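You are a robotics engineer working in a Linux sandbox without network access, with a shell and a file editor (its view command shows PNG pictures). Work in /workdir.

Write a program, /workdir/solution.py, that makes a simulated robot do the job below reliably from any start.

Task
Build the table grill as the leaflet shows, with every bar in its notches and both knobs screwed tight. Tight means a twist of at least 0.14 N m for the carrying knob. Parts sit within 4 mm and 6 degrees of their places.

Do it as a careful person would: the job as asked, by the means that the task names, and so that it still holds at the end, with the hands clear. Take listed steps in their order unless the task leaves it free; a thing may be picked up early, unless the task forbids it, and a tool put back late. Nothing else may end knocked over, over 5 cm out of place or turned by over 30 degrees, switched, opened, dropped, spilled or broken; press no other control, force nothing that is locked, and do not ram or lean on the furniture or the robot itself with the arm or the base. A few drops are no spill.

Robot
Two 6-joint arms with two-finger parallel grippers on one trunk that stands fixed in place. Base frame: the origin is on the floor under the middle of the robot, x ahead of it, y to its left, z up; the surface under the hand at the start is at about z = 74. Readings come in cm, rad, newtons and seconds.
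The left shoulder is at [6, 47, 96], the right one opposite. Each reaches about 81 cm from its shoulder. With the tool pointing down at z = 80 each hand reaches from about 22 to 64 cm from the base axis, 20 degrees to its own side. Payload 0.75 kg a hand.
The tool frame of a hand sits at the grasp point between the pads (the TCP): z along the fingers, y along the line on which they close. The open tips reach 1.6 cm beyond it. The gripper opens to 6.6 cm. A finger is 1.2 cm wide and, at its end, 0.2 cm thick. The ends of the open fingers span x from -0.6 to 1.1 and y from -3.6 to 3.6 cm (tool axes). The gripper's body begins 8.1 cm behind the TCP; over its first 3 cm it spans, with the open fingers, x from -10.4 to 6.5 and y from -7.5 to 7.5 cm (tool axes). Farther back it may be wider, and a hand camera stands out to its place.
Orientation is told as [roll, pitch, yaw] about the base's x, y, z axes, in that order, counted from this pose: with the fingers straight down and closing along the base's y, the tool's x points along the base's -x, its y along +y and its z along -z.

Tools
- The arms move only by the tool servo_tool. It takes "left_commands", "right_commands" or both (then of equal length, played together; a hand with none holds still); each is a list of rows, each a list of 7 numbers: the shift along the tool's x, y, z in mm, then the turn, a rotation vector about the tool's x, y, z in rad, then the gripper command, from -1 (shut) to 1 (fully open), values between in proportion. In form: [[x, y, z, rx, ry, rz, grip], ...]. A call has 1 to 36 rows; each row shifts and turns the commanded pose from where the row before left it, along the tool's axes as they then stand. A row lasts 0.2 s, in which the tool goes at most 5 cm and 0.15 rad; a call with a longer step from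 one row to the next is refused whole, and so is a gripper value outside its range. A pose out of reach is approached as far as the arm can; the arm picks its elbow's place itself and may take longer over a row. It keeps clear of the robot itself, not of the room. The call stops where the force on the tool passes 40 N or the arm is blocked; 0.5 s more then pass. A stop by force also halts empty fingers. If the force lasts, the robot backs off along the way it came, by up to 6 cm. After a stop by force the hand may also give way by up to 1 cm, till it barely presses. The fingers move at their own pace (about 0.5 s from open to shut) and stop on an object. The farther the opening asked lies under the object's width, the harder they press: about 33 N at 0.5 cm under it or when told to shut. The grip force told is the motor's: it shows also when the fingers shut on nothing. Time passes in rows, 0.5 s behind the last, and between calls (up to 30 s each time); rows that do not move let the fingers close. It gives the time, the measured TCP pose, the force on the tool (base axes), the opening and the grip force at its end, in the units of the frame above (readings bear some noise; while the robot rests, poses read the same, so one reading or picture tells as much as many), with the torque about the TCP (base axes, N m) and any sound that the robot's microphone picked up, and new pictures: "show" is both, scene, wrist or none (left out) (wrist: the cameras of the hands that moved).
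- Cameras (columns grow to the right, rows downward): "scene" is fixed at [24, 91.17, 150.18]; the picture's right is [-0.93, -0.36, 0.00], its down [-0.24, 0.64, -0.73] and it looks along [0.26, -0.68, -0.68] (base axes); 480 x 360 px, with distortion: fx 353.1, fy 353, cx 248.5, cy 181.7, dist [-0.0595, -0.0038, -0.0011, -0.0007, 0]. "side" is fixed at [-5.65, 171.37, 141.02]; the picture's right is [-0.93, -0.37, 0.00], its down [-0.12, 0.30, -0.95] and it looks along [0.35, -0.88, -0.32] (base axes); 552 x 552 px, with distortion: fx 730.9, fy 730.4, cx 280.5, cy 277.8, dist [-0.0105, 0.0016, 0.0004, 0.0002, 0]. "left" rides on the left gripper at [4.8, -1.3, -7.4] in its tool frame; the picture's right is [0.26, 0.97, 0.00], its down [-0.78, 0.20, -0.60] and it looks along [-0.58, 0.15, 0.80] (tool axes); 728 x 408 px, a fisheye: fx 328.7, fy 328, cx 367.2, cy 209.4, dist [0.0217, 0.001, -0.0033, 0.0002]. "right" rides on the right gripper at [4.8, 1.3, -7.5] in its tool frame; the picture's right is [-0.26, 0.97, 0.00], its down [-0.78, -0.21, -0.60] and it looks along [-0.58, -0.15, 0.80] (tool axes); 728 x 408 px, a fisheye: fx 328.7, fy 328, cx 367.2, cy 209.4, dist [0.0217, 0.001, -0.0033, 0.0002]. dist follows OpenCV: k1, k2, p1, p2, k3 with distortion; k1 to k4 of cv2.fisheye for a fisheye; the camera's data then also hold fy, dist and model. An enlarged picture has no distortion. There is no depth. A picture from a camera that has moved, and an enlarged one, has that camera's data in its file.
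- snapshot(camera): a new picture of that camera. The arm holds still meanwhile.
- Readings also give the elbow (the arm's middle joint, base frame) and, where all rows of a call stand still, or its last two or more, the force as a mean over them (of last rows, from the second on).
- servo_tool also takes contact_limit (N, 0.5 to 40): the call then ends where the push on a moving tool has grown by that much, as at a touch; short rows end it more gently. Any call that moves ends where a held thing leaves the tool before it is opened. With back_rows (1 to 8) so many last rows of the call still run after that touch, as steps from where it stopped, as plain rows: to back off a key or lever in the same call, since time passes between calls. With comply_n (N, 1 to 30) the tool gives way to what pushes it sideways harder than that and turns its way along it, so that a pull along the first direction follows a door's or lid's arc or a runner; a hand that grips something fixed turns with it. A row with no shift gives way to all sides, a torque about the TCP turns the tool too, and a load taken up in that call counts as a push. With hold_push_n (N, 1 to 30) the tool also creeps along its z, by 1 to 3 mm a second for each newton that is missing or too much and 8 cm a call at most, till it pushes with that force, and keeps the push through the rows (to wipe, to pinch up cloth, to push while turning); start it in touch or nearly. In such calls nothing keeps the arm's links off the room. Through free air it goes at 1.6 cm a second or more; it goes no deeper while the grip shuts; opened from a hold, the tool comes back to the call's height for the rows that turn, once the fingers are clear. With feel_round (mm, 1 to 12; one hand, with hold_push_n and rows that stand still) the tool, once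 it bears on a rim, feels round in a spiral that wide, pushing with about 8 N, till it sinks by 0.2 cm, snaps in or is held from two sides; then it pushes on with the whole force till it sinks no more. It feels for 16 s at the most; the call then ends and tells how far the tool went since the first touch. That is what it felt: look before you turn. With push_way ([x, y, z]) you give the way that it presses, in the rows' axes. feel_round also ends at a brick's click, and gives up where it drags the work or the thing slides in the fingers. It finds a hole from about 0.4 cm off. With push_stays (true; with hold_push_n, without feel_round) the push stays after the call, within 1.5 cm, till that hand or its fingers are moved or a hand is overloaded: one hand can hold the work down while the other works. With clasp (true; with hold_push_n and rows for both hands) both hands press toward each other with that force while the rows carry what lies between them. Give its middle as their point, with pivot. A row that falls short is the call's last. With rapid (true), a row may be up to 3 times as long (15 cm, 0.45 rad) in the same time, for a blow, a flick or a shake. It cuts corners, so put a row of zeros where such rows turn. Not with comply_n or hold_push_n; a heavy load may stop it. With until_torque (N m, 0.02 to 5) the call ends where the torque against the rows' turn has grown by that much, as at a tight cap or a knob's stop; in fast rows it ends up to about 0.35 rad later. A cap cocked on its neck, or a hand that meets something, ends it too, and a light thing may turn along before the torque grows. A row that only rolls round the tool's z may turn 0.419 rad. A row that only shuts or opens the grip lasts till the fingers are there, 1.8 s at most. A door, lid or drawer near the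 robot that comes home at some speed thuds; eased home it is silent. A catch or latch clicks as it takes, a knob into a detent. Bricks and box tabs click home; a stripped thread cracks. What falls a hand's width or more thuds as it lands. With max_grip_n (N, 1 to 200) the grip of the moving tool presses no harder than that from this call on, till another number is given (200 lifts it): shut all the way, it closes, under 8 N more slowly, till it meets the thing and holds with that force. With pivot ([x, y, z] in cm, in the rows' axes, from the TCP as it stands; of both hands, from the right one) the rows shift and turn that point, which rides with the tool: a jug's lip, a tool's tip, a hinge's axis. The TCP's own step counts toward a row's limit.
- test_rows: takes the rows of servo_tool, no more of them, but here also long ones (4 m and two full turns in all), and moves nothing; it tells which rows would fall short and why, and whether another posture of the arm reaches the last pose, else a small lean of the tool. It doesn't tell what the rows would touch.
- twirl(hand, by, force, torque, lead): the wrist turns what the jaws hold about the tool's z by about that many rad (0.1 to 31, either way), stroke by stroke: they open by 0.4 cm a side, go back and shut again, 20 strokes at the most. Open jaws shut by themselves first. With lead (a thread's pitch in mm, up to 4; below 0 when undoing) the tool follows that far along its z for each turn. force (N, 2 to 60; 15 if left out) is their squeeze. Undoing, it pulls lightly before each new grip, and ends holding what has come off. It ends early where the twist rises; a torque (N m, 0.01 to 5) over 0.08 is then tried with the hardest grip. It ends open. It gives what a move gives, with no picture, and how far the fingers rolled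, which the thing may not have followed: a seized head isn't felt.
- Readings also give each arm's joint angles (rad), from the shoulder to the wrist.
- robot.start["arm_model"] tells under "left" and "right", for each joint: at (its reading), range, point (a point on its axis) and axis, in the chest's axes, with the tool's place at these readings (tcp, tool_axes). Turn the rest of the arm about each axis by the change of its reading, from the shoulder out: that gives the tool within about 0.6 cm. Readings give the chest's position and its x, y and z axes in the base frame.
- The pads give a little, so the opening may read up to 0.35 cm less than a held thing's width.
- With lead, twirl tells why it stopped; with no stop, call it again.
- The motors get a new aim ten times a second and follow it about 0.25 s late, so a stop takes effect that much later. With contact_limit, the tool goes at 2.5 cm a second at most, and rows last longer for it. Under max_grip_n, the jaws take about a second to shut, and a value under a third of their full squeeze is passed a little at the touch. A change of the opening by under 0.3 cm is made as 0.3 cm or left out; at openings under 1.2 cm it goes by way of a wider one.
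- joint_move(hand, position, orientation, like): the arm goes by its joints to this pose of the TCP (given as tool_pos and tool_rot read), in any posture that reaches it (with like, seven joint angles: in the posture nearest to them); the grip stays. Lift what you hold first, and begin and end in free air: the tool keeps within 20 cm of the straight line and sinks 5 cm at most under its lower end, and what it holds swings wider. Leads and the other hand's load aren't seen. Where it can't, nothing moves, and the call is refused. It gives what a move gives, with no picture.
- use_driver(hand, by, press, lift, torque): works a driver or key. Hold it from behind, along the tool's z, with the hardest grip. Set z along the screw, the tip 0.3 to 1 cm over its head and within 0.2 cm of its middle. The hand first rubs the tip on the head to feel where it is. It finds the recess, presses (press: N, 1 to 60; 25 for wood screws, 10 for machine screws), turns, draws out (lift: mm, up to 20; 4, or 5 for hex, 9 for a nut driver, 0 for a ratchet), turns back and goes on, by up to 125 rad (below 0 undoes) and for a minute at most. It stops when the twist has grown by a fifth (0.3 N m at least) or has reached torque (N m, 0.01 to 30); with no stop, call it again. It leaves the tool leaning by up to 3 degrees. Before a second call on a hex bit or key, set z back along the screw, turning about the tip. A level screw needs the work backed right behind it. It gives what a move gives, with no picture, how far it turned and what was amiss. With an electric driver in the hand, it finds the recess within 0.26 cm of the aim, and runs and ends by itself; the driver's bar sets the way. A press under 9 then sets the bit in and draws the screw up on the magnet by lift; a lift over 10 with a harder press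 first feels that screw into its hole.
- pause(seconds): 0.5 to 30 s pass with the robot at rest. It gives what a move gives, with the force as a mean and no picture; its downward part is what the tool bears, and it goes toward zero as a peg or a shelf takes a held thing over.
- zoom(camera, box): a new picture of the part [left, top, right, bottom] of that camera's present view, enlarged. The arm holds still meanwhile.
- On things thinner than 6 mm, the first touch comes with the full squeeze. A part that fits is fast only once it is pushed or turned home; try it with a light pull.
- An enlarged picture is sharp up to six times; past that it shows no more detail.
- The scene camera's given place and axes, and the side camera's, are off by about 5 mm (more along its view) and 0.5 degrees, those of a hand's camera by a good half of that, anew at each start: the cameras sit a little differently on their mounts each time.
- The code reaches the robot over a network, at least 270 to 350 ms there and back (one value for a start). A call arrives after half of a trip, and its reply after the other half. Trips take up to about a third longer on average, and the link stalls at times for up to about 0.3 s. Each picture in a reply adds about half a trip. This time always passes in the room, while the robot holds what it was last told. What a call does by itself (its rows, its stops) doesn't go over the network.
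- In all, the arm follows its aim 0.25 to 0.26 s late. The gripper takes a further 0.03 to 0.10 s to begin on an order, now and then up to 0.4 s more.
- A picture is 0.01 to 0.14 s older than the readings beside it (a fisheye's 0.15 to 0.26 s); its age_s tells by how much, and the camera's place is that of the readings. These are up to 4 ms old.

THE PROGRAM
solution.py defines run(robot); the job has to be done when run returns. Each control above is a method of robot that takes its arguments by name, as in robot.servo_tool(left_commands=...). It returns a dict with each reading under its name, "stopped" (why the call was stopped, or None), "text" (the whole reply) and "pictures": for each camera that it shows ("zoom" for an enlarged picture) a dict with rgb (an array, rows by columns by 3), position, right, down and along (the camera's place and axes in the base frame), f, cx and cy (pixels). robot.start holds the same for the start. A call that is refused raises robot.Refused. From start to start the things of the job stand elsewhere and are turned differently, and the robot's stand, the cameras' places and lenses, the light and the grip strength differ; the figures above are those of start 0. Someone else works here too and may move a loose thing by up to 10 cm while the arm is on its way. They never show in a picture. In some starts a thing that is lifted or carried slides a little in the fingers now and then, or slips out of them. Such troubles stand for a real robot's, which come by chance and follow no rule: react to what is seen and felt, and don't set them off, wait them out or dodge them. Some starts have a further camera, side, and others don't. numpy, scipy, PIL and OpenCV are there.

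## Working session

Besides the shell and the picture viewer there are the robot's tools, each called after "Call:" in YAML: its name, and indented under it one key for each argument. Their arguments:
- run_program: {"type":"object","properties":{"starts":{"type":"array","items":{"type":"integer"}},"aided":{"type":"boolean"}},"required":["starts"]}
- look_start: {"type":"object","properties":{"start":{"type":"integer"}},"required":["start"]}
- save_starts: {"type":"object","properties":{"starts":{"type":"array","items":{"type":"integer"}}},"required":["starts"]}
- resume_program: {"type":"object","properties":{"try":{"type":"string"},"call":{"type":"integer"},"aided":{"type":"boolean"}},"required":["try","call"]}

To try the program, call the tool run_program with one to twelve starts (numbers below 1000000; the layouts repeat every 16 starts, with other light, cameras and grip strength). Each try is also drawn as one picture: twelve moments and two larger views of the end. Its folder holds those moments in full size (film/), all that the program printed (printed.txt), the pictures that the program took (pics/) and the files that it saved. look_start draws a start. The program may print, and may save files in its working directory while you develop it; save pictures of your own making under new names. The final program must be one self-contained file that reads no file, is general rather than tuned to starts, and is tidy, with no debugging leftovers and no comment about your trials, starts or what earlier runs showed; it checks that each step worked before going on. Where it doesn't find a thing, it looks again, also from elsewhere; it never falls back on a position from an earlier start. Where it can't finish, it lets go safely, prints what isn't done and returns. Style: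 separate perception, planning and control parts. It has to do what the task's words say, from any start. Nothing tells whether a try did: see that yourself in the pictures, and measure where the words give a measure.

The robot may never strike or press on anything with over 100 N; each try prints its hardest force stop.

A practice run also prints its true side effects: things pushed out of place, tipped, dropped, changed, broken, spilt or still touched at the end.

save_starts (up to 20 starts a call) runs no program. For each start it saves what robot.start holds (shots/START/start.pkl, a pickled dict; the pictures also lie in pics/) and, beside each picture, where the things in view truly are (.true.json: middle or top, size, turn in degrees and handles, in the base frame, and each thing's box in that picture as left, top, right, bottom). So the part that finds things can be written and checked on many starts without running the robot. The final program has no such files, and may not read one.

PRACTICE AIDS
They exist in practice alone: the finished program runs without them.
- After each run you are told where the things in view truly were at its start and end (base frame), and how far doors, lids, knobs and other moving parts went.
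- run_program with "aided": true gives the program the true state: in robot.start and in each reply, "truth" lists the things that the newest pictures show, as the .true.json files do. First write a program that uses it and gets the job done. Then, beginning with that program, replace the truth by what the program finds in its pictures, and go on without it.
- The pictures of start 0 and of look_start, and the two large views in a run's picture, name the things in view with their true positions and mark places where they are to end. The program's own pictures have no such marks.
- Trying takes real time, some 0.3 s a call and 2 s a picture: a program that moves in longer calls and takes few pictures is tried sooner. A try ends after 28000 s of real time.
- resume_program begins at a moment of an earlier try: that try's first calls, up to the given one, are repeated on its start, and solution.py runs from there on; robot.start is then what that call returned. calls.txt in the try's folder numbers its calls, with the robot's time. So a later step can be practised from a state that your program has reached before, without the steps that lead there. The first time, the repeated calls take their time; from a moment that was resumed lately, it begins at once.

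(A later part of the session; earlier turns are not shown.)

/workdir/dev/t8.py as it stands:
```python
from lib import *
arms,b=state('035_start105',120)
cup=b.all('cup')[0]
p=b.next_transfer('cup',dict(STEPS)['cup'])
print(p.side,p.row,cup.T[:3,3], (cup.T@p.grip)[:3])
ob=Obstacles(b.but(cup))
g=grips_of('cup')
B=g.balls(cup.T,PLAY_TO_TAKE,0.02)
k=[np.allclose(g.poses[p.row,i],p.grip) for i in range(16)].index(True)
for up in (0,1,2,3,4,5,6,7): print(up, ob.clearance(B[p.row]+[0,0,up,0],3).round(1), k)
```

```bash
cd /workdir/dev; cat src/10_geometry.py src/20_models.py
```

```text
"""Builds the table grill with two arms and their hand cameras.

Perception finds the parts by their colours and then measures them by fitting the edges of
their models to the pictures.  Planning chooses where the firebox is to stand, the grips, the
viewpoints and the ways.  Control moves the soft arms against their friction.  The job, at the
end of the file, works through the leaflet and checks each step.

Lengths are in cm and angles in rad; a pose is a 4 x 4 matrix in the base frame.
"""
import itertools
import math
from dataclasses import dataclass, field, replace
from functools import lru_cache

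import cv2
import numpy as np
from numpy.linalg import inv
from scipy import ndimage
from scipy.optimize import linear_sum_assignment
from scipy.spatial.distance import cdist
from scipy.spatial.transform import Rotation

TABLE = 74.0
UP = np.array([0.0, 0.0, 1.0])
UPRIGHT = np.eye(4)


class Trouble(Exception):
    """A step did not go as planned; the text says how."""


class WrongSideUp(Trouble):
    """A fallen part turns out to have lain on its other side."""


# ======================================================================================
# Geometry
# ======================================================================================

def unit(v):
    v = np.asarray(v, float)
    return v / (np.linalg.norm(v, axis=-1, keepdims=True) + 1e-12)


def rot(v):
    return cv2.Rodrigues(np.asarray(v, float))[0]


def rotvec(R):
    return Rotation.from_matrix(R).as_rotvec()


def about(axis, angle):
    """The rotation about coordinate axis 0, 1 or 2."""
    c, s = math.cos(angle), math.sin(angle)
    if axis == 2:
        return np.array([[c, -s, 0], [s, c, 0], [0, 0, 1.0]])
    if axis == 1:
        return np.array([[c, 0, s], [0, 1.0, 0], [-s, 0, c]])
    return np.array([[1.0, 0, 0], [0, c, -s], [0, s, c]])


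def pose(R=None, p=(0, 0, 0)):
    T = np.eye(4)
    T[:3, 3] = p
    if R is not None:
        T[:3, :3] = R
    return T


def upright(x, y, yaw=0.0, z=TABLE):
    return pose(about(2, yaw), (x, y, z))


def yaw_of(T):
    return math.atan2(T[1, 0], T[0, 0])


def wrap(angle):
    return (angle + np.pi) % (2 * np.pi) - np.pi


def shifted(T, d):
    T = np.array(T)
    T[..., :3, 3] += d
    return T


def turned(T, centre, R):
    """A pose turned about a point."""
    return pose(R, centre - R @ centre) @ T


def apply(T, X):
    return np.asarray(X, float) @ T[:3, :3].T + T[:3, 3]


def twist(d):
    """The pose made of a shift d[:3] and a rotation vector d[3:]."""
    return pose(rot(d[3:]), d[:3])


def untwist(T):
    return np.r_[T[:3, 3], rotvec(T[:3, :3])]


def adjoint(T):
    """Takes small twists from the frame T to the frame in which T is given."""
    R = T[:3, :3]
    return np.block([[R, np.cross(T[:3, 3], R.T).T], [np.zeros((3, 3)), R]])


def blend(A, B, t):
    return A @ twist(t * untwist(inv(A) @ B))


def pose_between(local, placed):
    """The pose on the table that takes two points of a thing to where they have got to."""
    (x0, y0, _), (x1, y1, _) = np.subtract(*local), np.subtract(*placed)
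    R = about(2, math.atan2(y1, x1) - math.atan2(y0, x0))
    x, y, _ = np.mean(placed, 0) - R @ np.mean(local, 0)
    return pose(R, (x, y, TABLE))


def nearest_rotation(M):
    u, _, vt = np.linalg.svd(M)
    return u @ vt


class Solid:
    """A convex body between two matching polygons.

    Where the body is round, its facet edges show only on its silhouette: "mantle" marks the
    edges that join the polygons as such, "ends" those of the polygons themselves.
    """

    def __init__(self, a, b, smooth=None):
        self.a, self.b, self.smooth = np.asarray(a, float), np.asarray(b, float), smooth

    def moved(self, T):
        return Solid(apply(T, self.a), apply(T, self.b), self.smooth)

    def edges(self):
        a, b = self.a, self.b
        on_ends = np.arange(3 * len(a)) < 2 * len(a)
        smooth = (on_ends & (self.smooth == "ends")) | (~on_ends & (self.smooth == "mantle"))
        return np.r_[a, b, a], np.r_[np.roll(a, -1, 0), np.roll(b, -1, 0), b], smooth

    def planes(self):
        a, b = self.a, self.b
        a1, b1 = np.roll(a, -1, 0), np.roll(b, -1, 0)
        n = unit(np.r_[np.cross(b1 - a, b - a1), [np.cross(a, a1).sum(0)], [np.cross(b, b1).sum(0)]])
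        p = np.r_[(a + a1 + b + b1) / 4, [a.mean(0)], [b.mean(0)]]
        n *= np.sign(((p - (a.mean(0) + b.mean(0)) / 2) * n).sum(1))[:, None]
        return np.c_[n, -(n * p).sum(1)]


def prism(polygon, low, high, axis=2):
    polygon = np.asarray(polygon, float)
    return Solid(np.insert(polygon, axis, low, 1), np.insert(polygon, axis, high, 1))


def box(x0, x1, y0, y1, z0, z1):
    return prism([(x0, y0), (x1, y0), (x1, y1), (x0, y1)], z0, z1)


def cone(r0, r1, z0, z1, centre=(0, 0), n=20):
    angles = np.arange(n) * 2 * np.pi / n
    circle = np.c_[np.cos(angles), np.sin(angles)]
    return Solid(np.insert(centre + r0 * circle, 2, z0, 1), np.insert(centre + r1 * circle, 2, z1, 1), "mantle")


def lathe(profile, centre=(0, 0), n=20):
    """The ring that a convex (radius, height) profile sweeps."""
    r, z = np.transpose(profile)
    cuts = [np.c_[centre[0] + r * np.cos(a), centre[1] + r * np.sin(a), z] for a in np.linspace(0, 2 * np.pi, n + 1)]
    return [Solid(a, b, "ends") for a, b in zip(cuts, cuts[1:])]


def socket(x, y, half_x, half_y, wall, z0, z1, lead, lead_depth):
    """Four walls round a rectangular opening with a chamfered lead-in."""
    def cut(centre, half, s):
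        return [(centre + s * half, z0), (centre + s * (half + wall), z0), (centre + s * (half + wall), z1),
                (centre + s * (half + lead), z1), (centre + s * half, z1 - lead_depth)]
    return [solid for s in (-1, 1) for solid in (
        prism(cut(x, half_x, s), y - half_y - wall, y + half_y + wall, 1),
        prism(cut(y, half_y, s), x - half_x - wall, x + half_x + wall, 0))]


def mirrored(polygon):
    return [(-x, z) for x, z in polygon]


class Body:
    """A union of convex solids that points and rays can be tested against."""

    def __init__(self, solids):
        self.solids = solids
        planes = [solid.planes() for solid in solids]
        self.planes = np.concatenate(planes).astype("f4")
        self.first = np.cumsum([0] + [len(p) for p in planes[:-1]])
        self.corners = np.concatenate([np.r_[solid.a, solid.b] for solid in solids])
        self.low, self.high = self.corners.min(0), self.corners.max(0)
        self.boxes = np.float32([[f(np.r_[solid.a, solid.b], 0) for solid in solids] for f in (np.min, np.max)])
        self.centre, self.radius = (self.low + self.high) / 2, np.linalg.norm(self.high - self.low) / 2

    def distance(self, X):
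        """A lower bound of the points' distances, below zero inside."""
        X = X.astype("f4")
        heights = np.maximum.reduceat(X @ self.planes[:, :3].T + self.planes[:, 3], self.first, 1)
        beyond = sum(np.square(x[:, None] - np.clip(x[:, None], low, high)) for x, low, high in zip(X.T, *self.boxes.swapaxes(1, 2)))
        return np.where(heights > 0, np.maximum(heights, np.sqrt(beyond)), heights).min(1)

    def hides(self, eye, X, grow=0.0):
        """Which of the points this body, grown a little, hides from the eye."""
        rays = X - eye
        along = np.clip(rays @ (self.centre - eye) / (rays * rays).sum(1), 0, 1)
        hidden = np.linalg.norm(eye + along[:, None] * rays - self.centre, axis=1) < self.radius + 2 * grow
        if hidden.any():
            start = (self.planes[:, :3] @ eye + self.planes[:, 3] - grow).astype("f4")
            slope = rays[hidden].astype("f4") @ self.planes[:, :3].T
            with np.errstate(divide="ignore", invalid="ignore"):
                t = -start / slope
            enter = np.maximum.reduceat(np.where(slope < 0, t, 0), self.first, 1)
            leave = np.minimum.reduceat(np.where(slope >= 0, t, 1), self.first, 1)
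            hidden[hidden] = (np.maximum(enter, 0) < np.minimum(leave, 1)).any(1)
        return hidden


class Shape(Body):
    """A body with sample points along the edges of its surface."""

    def __init__(self, solids, step=0.4, wanted=None):
        super().__init__(solids)
        A, B, smooth = (np.concatenate(part) for part in zip(*(solid.edges() for solid in solids)))
        length = np.linalg.norm(B - A, axis=1)
        count = np.where(length > 0.15, np.maximum(1, np.round(length / step)), 0).astype(int)
        edge = np.repeat(np.arange(len(A)), count)
        X = A[edge] + np.concatenate([(np.arange(n) + 0.5) / n for n in count if n])[:, None] * (B - A)[edge]
        D = unit(B - A)[edge]
        # A small ring of probes round a sample tells a true edge from a seam between two solids.
        u = unit(np.cross(D, [0.31, 0.53, 0.79]))
        ring = np.stack([np.cos(a) * u + np.sin(a) * np.cross(D, u) for a in np.arange(48) * np.pi / 24 + 0.013])
        inside = np.stack([self.distance(X + 0.01 * probe) < 0 for probe in ring])
        filled = inside.sum(0)
        keep = ((filled > 0) & (filled < 46) & (np.abs(filled - 24) > 2)) | (smooth[edge] & (filled < 30))
        keep &= np.isin(np.arange(len(X)), np.unique(np.c_[X, np.abs(D)].round(2), axis=0, return_index=True)[1])
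        if wanted:
            keep &= wanted(X)
        self.points, self.directions, self.smooth = X[keep], D[keep], smooth[edge][keep]
        self.normals = unit(-(ring * inside[:, :, None]).sum(0))[keep]
        self.spacing = (length / np.maximum(count, 1))[edge][keep]

    def visible(self, eye):
        """The indices of the edge samples that show from the eye."""
        X = self.points + 0.004 * self.normals
        rays = unit(X - eye)
        across = np.linalg.norm(np.cross(rays, self.directions), axis=1)
        sharp = ~self.smooth | (np.abs((rays * self.normals).sum(1)) < 0.16 * across)
        index = np.flatnonzero(sharp & (across > 0.17))
        return index[~self.hides(eye, X[index])]


# ======================================================================================
# Models of the things.  Each stands upright on its origin with its length along x; the
# firebox has its grease ring toward -y.
# ======================================================================================

def plate(polygons, thickness):
    return [prism(polygon, -thickness / 2, thickness / 2, 1) for polygon in polygons]


def firebox_solids():
    solids = [box(-11.4, 11.4, -7, 7, 2.0, 2.4), cone(2.07, 2.07, 2.0, 2.4, (0, -9.1))]
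    solids += socket(0, 0, 11.1, 6.7, 0.3, 2.4, 4.2, 0.08, 0.13)
    solids += socket(0, 8.14, 10.05, 0.18, 0.3, 2.0, 4.6, 0.14, 0.24)
    solids += lathe([(1.67, 2.4), (2.07, 2.4), (2.07, 3.4), (1.82, 3.4), (1.67, 3.25)], (0, -9.1))
    for x in (-7.2, 0, 7.2):
        solids += socket(x, 0, 2.67, 5.57, 0.315, 2.4, 3.0, 0.15, 0.22)
    for s in (-1, 1):
        solids += socket(s * 12.05, 0, 0.25, 6.55, 0.3, 2.0, 5.0, 0.15, 0.25)
        solids += [box(s * 6.2, s * 6.8, *rest) for rest in (
            (-7.78, -7.0, 2.0, 6.6), (-10.18, -6.82, 6.6, 7.18), (-10.18, -9.68, 7.18, 8.18), (-7.32, -6.82, 7.18, 8.18))]
        solids += [box(s * 9.7, s * 11.1, t * 5.4, t * 6.8, 0, 2.0) for t in (-1, 1)]
    return solids


def brick_solids():
    return [box(-5.5, 5.5, -2.6, 2.6, 0, 2.6)]


def cup_solids():
    return [cone(1.48, 1.6, 0, 0.12), cone(1.6, 1.6, 0.12, 0.45)] + lathe([(1.32, 0.45), (1.6, 0.45), (1.6, 3.2), (1.32, 3.2)])


def gutter_solids():
    floor = [box(*sides, 0, 0.12) for s in (-1, 1) for sides in ((s * 0.6, s * 10, -1.1, 1.1), (-1, 1, s * 0.6, s * 1.1))]
    drain = lathe([(0.4, 0), (0.9, 0), (0.9, 0.12), (0.4, 0.12)], n=12)
    return floor + drain + socket(0, 0, 9.85, 0.95, 0.15, 0.12, 1.7, 0.001, 0.01)


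def frame_solids():
    ear = [(5.06, 6.5), (6.5, 6.5), (6.5, 7.5), (5.18, 7.5), (5.06, 7.3)]
    return plate([[(-6.5, 0.3), (-6.2, 0), (6.2, 0), (6.5, 0.3), (6.5, 6.5), (-6.5, 6.5)], ear, mirrored(ear),
                  [(-4.54, 6.5), (4.54, 6.5), (4.54, 7.3), (4.42, 7.5), (-4.42, 7.5), (-4.54, 7.3)],
                  [(-2.6, 7.5), (2.6, 7.5), (0.9, 9.2), (-0.9, 9.2)]], 0.4) + [
        cone(0.7, 0.7, 9.1, 9.6), cone(0.29, 0.29, 9.6, 10.8)]


def bearer_solids():
    foot = [(12.44, 0), (13.1, 0), (13.1, 0.8), (12.31, 0.8), (12.31, 0.15)]
    end = [(9, 1.6), (13.1, 1.6), (13.1, 2.4), (9.8, 2.4)]
    teeth = [[(x - 1.8, 1.6), (x + 1.8, 1.6), (x + 1, 2.4), (x - 1, 2.4)] for x in (-7.2, -3.6, 0, 3.6, 7.2)]
    return plate([[(-13.1, 0.8), (13.1, 0.8), (13.1, 1.6), (-13.1, 1.6)], foot, mirrored(foot), end, mirrored(end),
                  [(-11.66, 0), (11.66, 0), (11.79, 0.15), (11.79, 0.8), (-11.79, 0.8), (-11.79, 0.15)]] + teeth, 0.4)


def bar_solids():
    slope = [(0, 0.3), (0.9, 1.2), (0.69, 1.29), (0, 0.6)]
    lip = [(0.9, 1.2), (0.9, 1.9), (0.69, 1.9), (0.69, 1.29)]
    leg = [(0, 0), (0.7, 0), (0.7, 1.05), (0, 0.35)]
    return ([prism(p, -7.5, 7.5, 0) for p in (slope, mirrored(slope), lip, mirrored(lip))]
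            + [prism(p, s * 5.2, s * 5.67, 0) for p in (leg, mirrored(leg)) for s in (-1, 1)])


def back_plate_solids():
    half = [(9.7, 0), (10, 0.3), (10, 8.84), (8.34, 10.5)]
    return plate([half + mirrored(half)[::-1]], 0.26)


def knob_solids():
    return [cone(1.1, 1.1, 0, 1.33), cone(1.1, 1.5, 1.33, 1.8), cone(1.5, 1.5, 1.8, 3.2), cone(1.5, 1.1, 3.2, 3.6)]


def rack_solids():
    """The wooden rack; its plates stand across it, along x."""
    walls = [2.1, 0.3, -0.3, -4.0, -4.6, -8.35, -8.85, -12.35, -12.85, -16.4, -16.8, -18.75]
    return [box(-4.5, 4.5, -19.4, 2.1, 0, 0.5)] + [box(-2.8, 2.8, a, b, 0.5, 2.37) for a, b in zip(walls[::2], walls[1::2])]


def leaflet_solids():
    """The leaflet on its stand; it faces -y."""
    return [prism([(-0.4, 0), (15.4, 26.2), (18, 0)], -21, 21, 0)]


MODELS = {"firebox": firebox_solids, "brick": brick_solids, "cup": cup_solids, "gutter": gutter_solids,
          "frame": frame_solids, "bearer": bearer_solids, "bar": bar_solids, "back plate": back_plate_solids,
          "knob": knob_solids, "rack": rack_solids, "leaflet": leaflet_solids}


@lru_cache(None)
def shape_of(kind):
    return Shape(MODELS[kind](), {"firebox": 0.6, "leaflet": 1.0}.get(kind, 0.3))


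@lru_cache(None)
def frame_top():
    return Shape(frame_solids(), 0.15, lambda X: X[:, 2] > 7.6)


# The foot of a frame's stud, and how high above it a knob rests before it is turned.
STUD, THREAD = np.array([0.0, 0.0, 9.6]), 0.62
PLATES, ROUND, LONG = ("frame", "bearer", "back plate"), ("cup", "knob"), ("brick", "gutter", "bearer", "bar")
RACK_SLOTS = [(kind, upright(0, y, z=1.0)) for kind, y in (
    ("frame", 0), ("frame", -4.3), ("bearer", -8.6), ("bearer", -12.6), ("back plate", -16.6))]

# How a part may lie when it has fallen, on the table or on the rack.
FALLEN = {kind: [pose(about(0, angle), (0, 0, height)) for angle, height in ways] for kind, ways in {
    "brick": [(np.pi / 2, 2.6)], "cup": [(np.pi / 2, 1.6)], "gutter": [(np.pi / 2, 1.1), (np.pi, 1.7)],
    "frame": [(1.52, 0.2)], "bearer": [(np.pi / 2, 0.2), (np.pi / 2, 2.57)], "bar": [(1.4, 0.69), (np.pi, 1.9)],
    "back plate": [(np.pi / 2, 0.13)], "knob": [(np.pi / 2, 1.5)]}.items()}

# The leaflet's steps in their order: the kind of part and its seats in the firebox's frame.
STEPS = [
    ("brick", [upright(x, 0, np.pi / 2, 2.4) for x in (-7.2, 0, 7.2)]),
    ("cup", [upright(0, -9.1, 0, 2.4)]),
    ("gutter", [upright(0, -8.5, 0, 7.2)]),
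    ("frame", [upright(x, 0, np.pi / 2, 2.4) for x in (-12.05, 12.05)]),
    ("bearer", [upright(0, y, 0, 8.1) for y in (4.8, -4.8)]),
    ("bar", [upright(x, 0, np.pi / 2, 9.4) for x in (-9, -5.4, -1.8, 1.8, 5.4, 9)]),
    ("back plate", [upright(0, 8.14, 0, 2.4)]),
    ("knob", [upright(x, 0, 0, 12.0) for x in (-12.05, 12.05)]),
]


@dataclass(eq=False)
class Thing:
    """Something on the table; the firebox or the rack may be its carrier, and it may be in a seat."""
    kind: str
    T: np.ndarray
    carrier: "Thing" = None
    seat: np.ndarray = None
    tight: bool = False

    @property
    def shape(self):
        return shape_of(self.kind)

    @property
    def middle(self):
        return apply(self.T, self.shape.centre)


# ======================================================================================
# Model of the robot.  An arm's joints are waist, shoulder, elbow, forearm roll, wrist bend
# and wrist roll.
# ======================================================================================

SHOULDERS = {"left": np.array([6.0, 47.0, 96.0]), "right": np.array([6.0, -47.0, 96.0])}
UPPER_ARM, FOREARM, HAND = np.array([6.0, 0.0, 30.0]), 30.0, 20.0
JOINT_LOW = np.array([-2.6, -1.5, 0.52, -2.0, 0.2, -2.85])
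JOINT_HIGH = np.array([2.6, 1.21, 2.9, 2.0, 2.1, 2.85])
FINGERS_DOWN = np.diag([-1.0, 1.0, -1.0])
WIDE_OPEN = 6.6
FINGERTIP = np.array([0.4, 0.0, 1.55])
STAND = Body([box(-30, 18.5, -75, 75, 0, 83.5), box(-30, 2, -14, 14, 0, 170)]
             + [cone(11, 11, 83, 102, shoulder[:2], 8) for shoulder in SHOULDERS.values()])


def joint_frames(side, q):
    """The points and axes of the six joints, and the pose of the tool."""
    waist = about(2, q[0])
    fore = waist @ about(1, q[1] + q[2])
    rolled = fore @ about(2, q[3])
    R = rolled @ about(1, q[4]) @ about(2, q[5])
    shoulder = SHOULDERS[side]
    elbow = shoulder + waist @ about(1, q[1]) @ UPPER_ARM
    wrist = elbow + FOREARM * fore[:, 2]
    return (np.array([shoulder, shoulder, elbow, elbow, wrist, wrist]),
            np.array([UP, waist[:, 1], waist[:, 1], fore[:, 2], rolled[:, 1], R[:, 2]]),
            pose(R, wrist + HAND * R[:, 2]))


def tool_pose(side, q):
    return joint_frames(side, q)[2]


def joints_for(side, T):
    """The elbow-up joint angles for tool poses, or for the nearest ones where they lie too far."""
    x, y, z = np.moveaxis(T[..., :3, 3] - HAND * T[..., :3, 2] - SHOULDERS[side], -1, 0)
    upper, crank = math.hypot(UPPER_ARM[0], UPPER_ARM[2]), math.atan2(UPPER_ARM[0], UPPER_ARM[2])
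    bend = np.arccos(np.clip((x * x + y * y + z * z - upper ** 2 - FOREARM ** 2) / (2 * upper * FOREARM), -1, 1))
    waist = np.arctan2(y, x)
    lean = np.arctan2(np.hypot(x, y), z) - np.arctan2(FOREARM * np.sin(bend), upper + FOREARM * np.cos(bend))
    cos, sin, pitch = np.cos(waist)[..., None], np.sin(waist)[..., None], (lean + bend)[..., None]
    outward, sideways = cos * T[..., 0, :3] + sin * T[..., 1, :3], cos * T[..., 1, :3] - sin * T[..., 0, :3]
    across = np.cos(pitch) * outward - np.sin(pitch) * T[..., 2, :3]
    along = np.sin(pitch) * outward + np.cos(pitch) * T[..., 2, :3]
    return np.stack([waist, lean - crank, bend + crank, np.arctan2(sideways[..., 2], across[..., 2]),
                     np.arccos(np.clip(along[..., 2], -1, 1)), np.arctan2(along[..., 1], -along[..., 0])], -1)


def joint_room(q):
    """How far postures keep from the nearest joint limit, and from having the wrist over the waist."""
    outward = UPPER_ARM[0] * np.cos(q[..., 1]) + UPPER_ARM[2] * np.sin(q[..., 1]) + FOREARM * np.sin(q[..., 1] + q[..., 2])
    return np.minimum(np.minimum(q - JOINT_LOW, JOINT_HIGH - q).min(-1), outward / FOREARM - 0.45)


def gravity_torques(side, q):
    """The arm's own weight at its joints, in N m."""
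    points, axes, T = joint_frames(side, q)
    weights = [(8.0, 1, (points[1] + 2 * points[2]) / 3), (7.0, 3, 0.4 * points[2] + 0.6 * points[4]),
               (8.0, 5, apply(T, (0.0, 0.0, -12.0)))]
    torques = np.zeros(6)
    for weight, last, at in weights:
        lever = (at - points)[:last + 1] / 100
        torques[:last + 1] += weight * (lever[:, 0] * axes[:last + 1, 1] - lever[:, 1] * axes[:last + 1, 0])
    return torques


def finger_solids(gap, whole=True):
    """Both fingers in the tool's frame: their tapering ends and, if whole, their roots."""
    def slab(outline, s, inner, outer):
        return Solid(*[[(x, s * (gap / 2 + 0.1 * (1.55 - z) + depth(z)), z) for x, z in outline] for depth in (inner, outer)])
    solids = []
    for s in (-1, 1):
        solids.append(slab([(-0.11, 1.55), (0.9, 1.55), (1.78, -3), (-1.74, -3)], s, lambda z: 0, lambda z: 0.67 - 0.33 * z))
        if whole:
            solids += [slab(outline, s, lambda z: 0, lambda z: 1.9) for outline in (
                [(1.78, -3), (2.3, -5.5), (-2.8, -5.5), (-1.74, -3)],
                [(2.1, -4.3), (3.0, -5.1), (3.2, -5.9), (2.6, -6.9), (2.6, -8.5), (-2.2, -8.5), (-3.0, -5.9)])]
        else:
            solids.append(slab([(0.29, -0.25), (0.83, -3), (-0.7, -3)], s, lambda z: -0.012, lambda z: 0.05))
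    return solids


@lru_cache(None)
def fingers(gap):
    return Body(finger_solids(gap))


@lru_cache(None)
def hand_balls(gap):
    """Balls (x, y, z, radius) that cover the hand, fine at the fingertips."""
    balls = [(0, y, -10.6, 2.5) for y in (-5, -2.5, 0, 2.5, 5)] + [(0, 0, z, 4.0) for z in (-13.5, -17, -21)]
    balls += [(x, y, -8.9, 0.9) for x in (-0.9, 0.9) for y in (-6.5, -5.2, -3.9, 3.9, 5.2, 6.5)] + [(-5.5, 0, -12.5, 2.5)]
    balls += [(5.2, y, -8.6, 1.5) for y in (-1.3, 1.3)] + [(-9.4, y, -12.4, 2.6) for y in (-1.0, 1.0)]
    for s in (-1, 1):
        for z in (1.45, 1.1, 0.7, 0.2, -0.4, -1.1, -1.9, -2.8, -4.0, -5.5, -7.2):
            radius = min(0.33 - 0.165 * z, 1.22 + 0.05 * z)
            low, high = max(0.45 + 0.36 * (z - 2.5), -3.0) - 0.2 + radius, min(1.2 - 0.19 * z + 0.8 * (z < -5), 3.2) - radius
            for x in np.linspace(low, high, max(2, round((high - low) / max(radius, 0.3)))):
                balls.append((x, s * (gap / 2 + 0.1 * (1.55 - z) + radius), z, radius))
    return np.array(balls)


def arm_balls(side, q, gap):
    """Balls that cover the forearm and the hand."""
    points, _, T = joint_frames(side, q)
    hand = hand_balls(round(gap, 1))
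    forearm = points[2] + np.linspace(0, 0.85, 6)[:, None] * (points[4] - points[2])
    return np.r_[np.c_[forearm, np.full(6, 4.0)], np.c_[apply(T, hand[:, :3]), hand[:, 3]]]
```

```bash
cd /workdir/dev; export OMP_NUM_THREADS=1; python3 t8.py; cat src/30_measure.py src/45_gauge.py
```

```text
right 11 [39.51 -6.3  74.  ] [[-0.64 -0.08  0.76 38.58]
 [-0.05  1.    0.06 -6.37]
 [-0.77 -0.   -0.64 77.  ]]
0 [-0.   0.6  1.2  0.5 -0.7 -0.8 -1.8 -1.4 -0.6 -0.8 -0.7 -1.1 -1.6 -0.9 -1.1 -0.6] 1
1 [ 0.1  0.6  0.9  0.5 -0.7 -0.6 -1.2 -1.1 -0.4 -0.6 -0.7 -0.7 -1.6 -0.2 -0.4 -0.5] 1
2 [ 0.3  0.7  0.4  0.  -0.7 -0.6 -0.2 -0.1  0.1 -0.6 -0.4 -0.6 -1.7 -0.   0.3  0.1] 1
3 [ 1.   0.4  0.  -0.4 -0.6 -0.6  0.6  0.6  0.1 -0.6 -0.4 -0.6 -1.7 -0.   1.2  1. ] 1
4 [ 0.6 -0.1 -0.3 -0.5 -0.5 -0.7  0.6  0.5  0.  -0.7 -0.3 -0.6 -1.3 -0.   2.1  1.4] 1
5 [ 0.4 -0.2 -0.3 -0.5 -0.3 -0.4  0.7  0.5 -0.  -0.4 -0.2  0.  -0.3  0.4  2.   1.3] 1
6 [ 0.4 -0.2 -0.1  0.3  0.4  0.3  1.2  0.5 -0.  -0.3  0.2  0.8  0.7  1.2  2.   1.3] 1
7 [0.9 0.2 0.2 0.8 1.  1.1 1.7 0.9 0.3 0.2 0.7 1.3 1.7 2.  2.2 1.6] 1


# ======================================================================================
# Perception: pictures, and measuring a pose by fitting a model's edges to them
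# ======================================================================================

class View:
    """A picture from a hand camera, with its lens, its pose T and what stands in its way."""

    def __init__(self, picture, side, read, gap, balls):
        self.rgb = picture["rgb"]
        self.side, self.read, self.gap, self.balls = side, read, round(gap, 1), balls
        self.size = np.array(self.rgb.shape[1::-1])
        self.lens = picture.get("dist") if picture.get("model") == "fisheye" else None
        self.focal = np.array([picture["f"], picture.get("fy", picture["f"])])
        self.centre = np.array([picture["cx"], picture["cy"]]) + (0.0 if self.lens is None else 0.5)
        self.T = self.mount = np.eye(4)
        self.tone = cv2.GaussianBlur(8 * np.sqrt(self.rgb.astype("f4") + 4), (0, 0), 0.8)
        rng = np.random.default_rng(0)
        spots = rng.uniform(0.2 * self.size, 0.8 * self.size, (400, 2))
        self.noise = max(0.08, float(np.median(self.profiles(spots, unit(rng.normal(size=(400, 2))), 3, 3.0))))

    @property
    def eye(self):
        return self.T[:3, 3]

    def distortion(self, angle):
        return 1 + sum(k * angle ** (2 * i + 2) for i, k in enumerate(self.lens))

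    def pixels(self, X):
        C = (X - self.eye) @ self.T[:3, :3]
        if self.lens is None:
            return C[..., :2] / np.maximum(C[..., 2:], 1e-3) * self.focal + self.centre
        radius = np.hypot(C[..., 0], C[..., 1]) + 1e-9
        angle = np.minimum(np.arctan2(radius, C[..., 2]), 1.5)
        return C[..., :2] * (angle * self.distortion(angle) / radius)[..., None] * self.focal + self.centre

    def rays(self, pixels):
        xy = (pixels - self.centre) / self.focal
        if self.lens is not None:
            radius = np.linalg.norm(xy, axis=1) + 1e-9
            angle = np.minimum(radius / self.distortion(radius / self.distortion(radius)), 1.5)
            xy = xy * (np.tan(angle) / radius)[:, None]
        return unit(np.c_[xy, np.ones(len(xy))]) @ self.T[:3, :3].T

    def frames(self, pixels, margin=4):
        inside = ((pixels > margin) & (pixels < self.size - 1 - margin)).all(-1)
        return inside if self.lens is None else inside & (np.linalg.norm(pixels - self.centre, axis=-1) < 345)

    def shows(self, X, others=()):
        """Which points lie in the picture and behind neither the robot nor one of the other things."""
        shown = self.frames(self.pixels(X))
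        shown[shown] = in_sight(X[shown], self.T @ inv(self.mount), self.mount, self.gap, self.balls, others)
        return shown

    def profiles(self, pixels, normals, reach, length):
        """The strength of an edge across each pixel's normal, at the offsets -reach to reach."""
        tangents = np.c_[-normals[:, 1], normals[:, 0]] * np.reshape(length, (-1, 1))
        across = np.arange(-reach - 1, reach + 2)[None, :, None] * normals[:, None]
        total = 0
        for along in (-1, -0.5, 0, 0.5, 1):
            at = ((pixels + along * tangents)[:, None] + across).astype("f4")
            total = total + cv2.remap(self.tone, at, None, cv2.INTER_LINEAR, borderMode=cv2.BORDER_REPLICATE)
        slope = (total[:, 2:] - total[:, :-2]) / 10
        grey = slope.mean(2)
        return np.sqrt(grey ** 2 + ((slope - grey[..., None]) ** 2).sum(2))


def in_sight(X, tool, mount, gap, balls, others):
    """Which points a hand's camera sees past its own fingers, the other arm's balls and the other things."""
    eye = (tool @ mount)[:3, 3]
    seen = np.ones(len(X), bool)
    bodies = [(fingers(gap), tool, 0.1)] if gap >= 0 else []
    for body, T, grow in bodies + [(thing.shape, thing.T, 0.04) for thing in others]:
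        back = inv(T)
        seen[seen] = ~body.hides(apply(back, eye), apply(back, X[seen]), grow)
    if len(balls):
        rays, centres = X[seen] - eye, balls[:, :3] - eye
        square, dots = (rays * rays).sum(1)[:, None], rays @ centres.T
        along = np.clip(dots / square, 0, 1)
        seen[seen] = ((centres * centres).sum(1) - 2 * along * dots + along ** 2 * square > (balls[:, 3] + 0.1) ** 2).all(1)
    return seen


class Outline:
    """The edge samples of a shape that show in one view, and how they move with the shape."""

    def __init__(self, view, shape, T, others, most=700):
        index = shape.visible(apply(inv(T), view.eye))
        index = index[view.shows(apply(T, shape.points[index]), others)]
        if len(index) > most:
            index = np.random.default_rng(0).choice(index, most, replace=False)
        self.view, self.points = view, shape.points[index]
        self.steps = shape.directions[index] * shape.spacing[index, None]
        self.put(T)

    def __len__(self):
        return len(self.points)

    def put(self, T):
        X = apply(T, self.points)
        self.pixels = self.view.pixels(X)
        tangents = (self.view.pixels(X + 0.02 * self.steps @ T[:3, :3].T) - self.pixels) / 0.02
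        self.length = np.linalg.norm(tangents, axis=1)
        self.normals = unit(np.c_[tangents[:, 1], -tangents[:, 0]])
        shift = np.stack([((self.view.pixels(X + 0.01 * axis) - self.pixels) * self.normals).sum(1) / 0.01
                          for axis in T[:3, :3].T], 1)
        self.jacobian = np.c_[shift, np.cross(self.points, shift)]
        self.weight = np.minimum(1, self.length / 4)

    def profiles(self, reach):
        return self.view.profiles(self.pixels, self.normals, reach, np.clip(self.length / 2, 1, 5))

    def nearest_edges(self, spread):
        """For each sample the offset in pixels of the best edge near by, and its weight."""
        reach = int(3 * spread) + 2
        strength = self.profiles(reach)
        before, here, after = strength[:, :-2], strength[:, 1:-1], strength[:, 2:]
        offset = np.arange(1 - reach, reach) + np.clip(
            0.5 * (before - after) / np.minimum(before - 2 * here + after, -1e-6), -0.5, 0.5)
        clear = np.maximum(here / self.view.noise - 2, 0)
        clear /= clear + 3
        score = np.where((here >= before) & (here > after), clear * np.exp(-0.5 * (offset / spread) ** 2), 0)
        best = np.arange(len(score)), score.argmax(1)
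        return offset[best], np.where(score[best] > 1e-3, clear[best], 0) * self.weight


@dataclass
class Fit:
    """A measured pose, the share of the model's edges found there, and the covariance of its twist."""
    T: np.ndarray
    share: float = 0.0
    count: int = 0
    covariance: np.ndarray = field(default_factory=lambda: np.eye(6))

    @property
    def support(self):
        """How many more samples lie on edges than would by chance."""
        return (self.share - 0.3) * self.count

    def error_at(self, points):
        """The largest standard error among these points of the model."""
        slopes = [np.c_[np.eye(3), np.cross(np.eye(3), point).T] for point in points]
        return max(math.sqrt(np.trace(J @ self.covariance @ J.T)) for J in slopes)


def freedom(shift, turn, frame=None):
    """How a pose may be off: a column for each standard error, given in a frame of the model."""
    spread = np.diag(np.r_[np.broadcast_to(shift, 3), np.broadcast_to(turn, 3)])
    return spread if frame is None else adjoint(frame) @ spread


def search_edges(outlines, T0, free, rng):
    """Anneals toward the pose whose outline lies on the most edges; returns it in standard errors."""
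    z, width = np.zeros(free.shape[1]), 1.0
    while True:
        for outline in outlines:
            outline.put(T0 @ twist(free @ z))
        tables, blurs = [], []
        for outline in outlines:
            J = outline.jacobian @ free
            spread = width * math.sqrt((J * J).sum(1).mean())
            blur = max(0.8, spread / 4)
            reach = int(min(90, 3 * spread + 6 * blur))
            strength = outline.profiles(reach)
            strength = cv2.GaussianBlur(strength / (strength + 1.0 + 3 * outline.view.noise), (0, 1), blur)
            strength -= 0.7 * cv2.GaussianBlur(strength, (0, 1), 6 * blur)
            some = rng.permutation(len(J))[:300]
            tables.append((J[some].astype("f4"), (strength * outline.weight[:, None])[some] * len(J) / len(some), reach))
            blurs.append(blur)
        mean, covariance = np.zeros(len(z)), np.eye(len(z)) * width ** 2
        for _ in range(3):
            trials = rng.multivariate_normal(mean, covariance, 900)
            score = -0.002 * sum(map(len, outlines)) * ((z + trials) ** 2).sum(1)
            for J, strength, reach in tables:
                column = np.clip(np.rint(trials.astype("f4") @ J.T).astype(int) + reach, 0, 2 * reach)
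                score += strength[np.arange(len(J)), column].sum(1)
            best = trials[np.argsort(-score)[:30]]
            mean, covariance = best.mean(0), 1.5 * np.cov(best.T) + 1e-4 * width ** 2 * np.eye(len(z))
        z, width = z + mean, width * 0.45
        if max(blurs) < 1.3:
            return z


def fit(shape, T0, free, views, others=(), tries=2):
    """Measures a shape's pose near T0.  With no tries it only settles on the nearest edges."""
    def outlines_at(T):
        return [outline for outline in (Outline(view, shape, T, others) for view in views) if len(outline) > 5]

    best, first, rng = Fit(T0), outlines_at(T0), np.random.default_rng(0)
    for attempt in range(tries + 1 if first else 0):
        z = search_edges(first, T0, free, rng) if attempt else np.zeros(free.shape[1])
        outlines = outlines_at(T0 @ twist(free @ z)) if attempt else first
        if not outlines:
            continue
        for spread in (3.0, 2.0, 1.4, 1.0, 1.0):
            for outline in outlines:
                outline.put(T0 @ twist(free @ z))
            offset, weight = (np.concatenate(part) for part in zip(*(o.nearest_edges(spread) for o in outlines)))
            J, step = np.concatenate([outline.jacobian for outline in outlines]) @ free, np.zeros(len(z))
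            for scale in (1.0, 0.7, 0.5, 0.5):
                robust = weight / (1 + ((offset - J @ step) / (scale * spread)) ** 2) ** 2 / spread ** 2
                information = J.T @ (J * robust[:, None]) + np.eye(len(z))
                step = np.linalg.solve(information, J.T @ (robust * offset) - z)
            z = z + step
        expected = np.concatenate([outline.weight for outline in outlines])
        share = np.minimum(2 * weight, expected) @ np.exp(-0.5 * (offset / 0.8) ** 2) / expected.sum()
        if share > best.share:
            best = Fit(T0 @ twist(free @ z), share, len(offset), free @ inv(information) @ free.T)
    return best


# ======================================================================================
# Perception: where the arms and their cameras truly are
# ======================================================================================

class Calibration:
    """The errors of one arm: joint offsets, sag under its own weight, and the camera's mount."""
    SPREAD = np.r_[0.02, 0.008, 0.01, 0.03, 0.035, 0.05, [0.0015, 0.003, 0.008, 0.008], [0.04] * 3, [0.003] * 3]

    def __init__(self, side, mount):
        self.side, self.measured_mount, self.errors = side, mount, np.zeros(len(self.SPREAD))

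    def reset(self):
        self.errors = np.zeros(len(self.SPREAD))

    @property
    def mount(self):
        return self.measured_mount @ twist(self.errors[10:])

    def offsets(self, q):
        return self.errors[:6] + np.r_[0, self.errors[6:10], 0] * gravity_torques(self.side, q)

    def camera(self, read):
        return tool_pose(self.side, read + self.offsets(read)) @ self.mount

    def place(self, view):
        view.T, view.mount = self.camera(view.read), self.mount
        return view

    def measure_mount(self, views):
        """Finds the camera's place on the hand from the fingers in its pictures."""
        found = []
        for view in views:
            ends = Shape(finger_solids(view.gap, whole=False), 0.12, lambda X: X[:, 2] > (-2.6 + 2.0 * (X[:, 0] > 1.2)))
            gap, balls, view.gap, view.balls = view.gap, view.balls, -1, ()
            seen = fit(ends, view.T @ inv(self.mount), freedom(0.3, 0.005, self.mount), [view])
            view.gap, view.balls = gap, balls
            found.append((seen.share, untwist(inv(self.mount) @ inv(seen.T) @ view.T)))
        top = max(share for share, _ in found)
        if top > 0.4:
            self.measured_mount = self.mount @ twist(np.median([d for share, d in found if share > 0.8 * top], axis=0))


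def calibrate(calibrations, sightings):
    """Fits both arms' errors to sightings (view, fit) of the resting firebox; returns its pose."""
    relative = [inv(view.T) @ seen.T for view, seen in sightings]
    floors = [freedom(0.04, 0.0015, inv(T)) for T in relative]
    weights = [inv(np.linalg.cholesky(2 * seen.covariance + floor @ floor.T))
               for (_, seen), floor in zip(sightings, floors)]
    start = sightings[0][1].T
    spread = np.r_[Calibration.SPREAD, Calibration.SPREAD, 10, 10, 1]

    def misfits(z):
        errors = z * spread
        calibrations["left"].errors, calibrations["right"].errors = np.split(errors[:-3], 2)
        T = upright(start[0, 3] + errors[-3], start[1, 3] + errors[-2], yaw_of(start) + errors[-1])
        return T, np.array([W @ untwist(inv(T) @ calibrations[view.side].camera(view.read) @ Z)
                            for (view, _), Z, W in zip(sightings, relative, weights)])

    z = np.zeros(len(spread))
    for scale in (1000, 30, 8, 5):
        misfit = misfits(z)[1]
        J = np.stack([(misfits(z + 1e-4 * step)[1] - misfit).ravel() / 1e-4 for step in np.eye(len(z))], 1)
        robust = np.repeat(1 / (1 + (misfit ** 2).sum(1) / scale ** 2), 6)
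        z = z - np.linalg.solve(J.T @ (J * robust[:, None]) + np.eye(len(z)), J.T @ (robust * misfit.ravel()) + z)
    return misfits(z)[0]


# ======================================================================================
# Perception: the firebox, and a part against the grill
# ======================================================================================

def sight_firebox(view, poses, slack):
    """The firebox in a view that is not yet calibrated, near one of the poses and either way round."""
    guesses = [T @ upright(0, 0, flip, 0) for T in poses for flip in (0, np.pi)]
    return max((fit(shape_of("firebox"), T, np.c_[freedom([slack, slack, 0.4], [0.02, 0.02, 0.05 * slack]),
                                                  freedom(0.15, 0.015, inv(T) @ view.T)], [view]) for T in guesses),
               key=lambda seen: seen.share)


def shows_firebox(view, T):
    """Whether a calibrated view shows the firebox at this pose."""
    shape = shape_of("firebox")
    seen = fit(shape, T, freedom([0.8, 0.8, 0.2], [0.005, 0.005, 0.04]), [view])
    return seen.share > 0.33 and np.abs(apply(seen.T, shape.corners) - apply(T, shape.corners)).max() < 0.8


def agreeing(sightings):
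    """The sightings of the firebox that agree with most others on which side is its front."""
    fronts = np.array([seen.T[:3, 1] * seen.share for _, seen in sightings])
    lead = fronts[(fronts @ fronts.sum(0)).argmax()]
    return [sighting for sighting, front in zip(sightings, fronts) if front @ lead > 0]


def squared(hold, grip):
    """A hold as the pads set it: midway between them and parallel to them."""
    return twist(untwist(hold @ grip) * [1, 0, 1, 0, 1, 0]) @ inv(grip)


def hold_freedom(kind, hold, slack):
    """A held part may have slid along the pads and swung; unless it is a plate, it may also have rolled."""
    roll = 0.007 if kind in PLATES else 0.02 * slack
    return freedom([0.25 * slack, 0.1, 0.25 * slack], [roll, 0.04 * slack, 0.015], inv(hold) @ pose(None, FINGERTIP))


def standing_freedom(thing):
    """How far a charted thing may be off: unless it stands upright on the table, it may also lean."""
    in_seat = thing.carrier is not None and thing.carrier.kind == "firebox"
    lean = 0.05 if thing.T[2, 3] > TABLE + 0.5 or thing.T[2, 2] < 0.99 else 0.006
    level = pose(thing.T[:3, :3].T @ about(2, yaw_of(thing.T)), thing.shape.centre)
    return freedom([0.4, 0.4, 0.25], [lean, 0.03 if in_seat else 0.006, 0.3 / max(thing.shape.radius, 5.0)], level)


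def overturned(shape, T):
    return T @ turned(UPRIGHT, shape.centre, about(0, np.pi))


def sight_held(part, tool, view, others):
    """A part that the other hand, at the pose tool, holds out; it may have swung far in those fingers."""
    def near(T):
        pivot, swings = inv(T) @ tool @ pose(None, FINGERTIP), np.linspace(-0.4, 0.4, 9)
        free = np.c_[hold_freedom(part.kind, inv(tool) @ T, 1.0), freedom(0.4, [0.06, 0.0, 0.06], pivot)]
        fits = [fit(part.shape, T @ pivot @ pose(about(1, swing)) @ inv(pivot), free, [view], others) for swing in swings]
        return fits[np.argmax([seen.share for seen in fits] - 0.4 * np.abs(swings))]

    best = near(part.T)
    if part.kind in LONG and near(overturned(part.shape, part.T)).share > max(0.6, best.share + 0.22):
        raise WrongSideUp(f"the {part.kind} is held upside down")
    return best


def misplacement(part, T):
    """How far a part is from a pose: at its middle, in height at its worst corner, and in angle."""
    D = inv(T) @ part.T
    if part.kind in ROUND or D[0, 0] < 0:
        D = D @ upright(0, 0, -yaw_of(D) if part.kind in ROUND else np.pi, 0)
    corners, centre = part.shape.corners, part.shape.centre
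    return apply(D, centre) - centre, np.abs((apply(D, corners) - corners)[:, 2]).max(), np.linalg.norm(rotvec(D[:3, :3]))


def seated(part, T, slack=1.0, drop=0.3):
    """Whether a part is in a seat, or has no more than this drop to go; a knob may be anywhere on its thread."""
    if part.kind == "knob":
        T = shifted(T, np.clip(part.T[2, 3] - T[2, 3], 0, THREAD) * UP)
    middle, height, angle = misplacement(part, T)
    return np.linalg.norm(middle * [1, 1, 0.3 / drop]) < 0.28 * slack and height < drop * slack and angle < 0.1 * slack


class Gauge:
    """Measures against the grill as built so far, so that the errors of the arms cancel."""

    def __init__(self, bench):
        self.bench, self.built, self.grill = bench, [], shape_of("firebox")

    def anchor(self, view, part, slack=0.2):
        """The firebox as one view shows it; the part only stands in the way."""
        firebox = self.bench.firebox
        built = [(thing, id(thing.seat)) for thing in self.bench.but(part) if thing.seat is not None]
        if built != self.built:
            self.built, self.grill = built, Shape(firebox.shape.solids + [
                solid.moved(inv(firebox.T) @ thing.T) for thing, _ in built for solid in thing.shape.solids], 0.6)
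        T = laid_down(firebox.T, UPRIGHT)
        free = np.c_[freedom([slack, slack, 0.1], [0.003, 0.003, slack / 20]), freedom(0.05, 0.004, inv(T) @ view.T)]
        return fit(self.grill, T, free, [view], self.bench.but(firebox, *[thing for thing, _ in built]))

    def displaced(self, views):
        """The seated parts that these views show out of their seats, or not at all."""
        firebox, found = self.bench.firebox, []
        for view in views:
            view.T = firebox.T @ inv(self.anchor(view, None, 0.4).T) @ view.T
        for part in [thing for thing in self.bench.things if thing.seat is not None]:
            seen = fit(part.shape, part.T, freedom(0.2, 0.03, pose(None, part.shape.centre)), views, self.bench.but(part))
            if seen.count > 100 and (seen.share < 0.3 or not seated(Thing(part.kind, seen.T), firebox.T @ part.seat, 1.3)):
                found.append(part)
        return found

    def measure(self, part, free, near, far):
        """Fits a part in the far camera's view and then in the near one's, both set right by the grill."""
        anchors = [self.anchor(view, part) for view in (near, far)]
        if anchors[0].share > 0.3:
            self.bench.move(self.bench.firebox, anchors[0].T)
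        far.T = self.bench.firebox.T @ inv(anchors[1].T) @ far.T
        best, floor = Fit(part.T), freedom(0.04, 0.003, pose(None, part.shape.centre))
        for view, anchor in zip((far, near), anchors[::-1]):
            seen = fit(part.shape, best.T, free, [view], self.bench.but(part))
            if anchor.share > 0.3 and seen.share > 0.35 and seen.count > 15:
                best, free = seen, np.linalg.cholesky(9 * seen.covariance + floor @ floor.T)
        return best

    def stud(self, knob, views):
        """Where the stud under a knob stands in views that have been set right; its frame has some play."""
        frame = min(self.bench.all("frame"), key=lambda frame: np.linalg.norm(frame.middle - knob.middle))
        seen = fit(frame_top(), frame.T, freedom([0.08, 0.12, 0.05], 0.003, pose(None, STUD)), views, self.bench.but(frame))
        return apply(seen.T if seen.share > 0.35 else frame.T, STUD)
```

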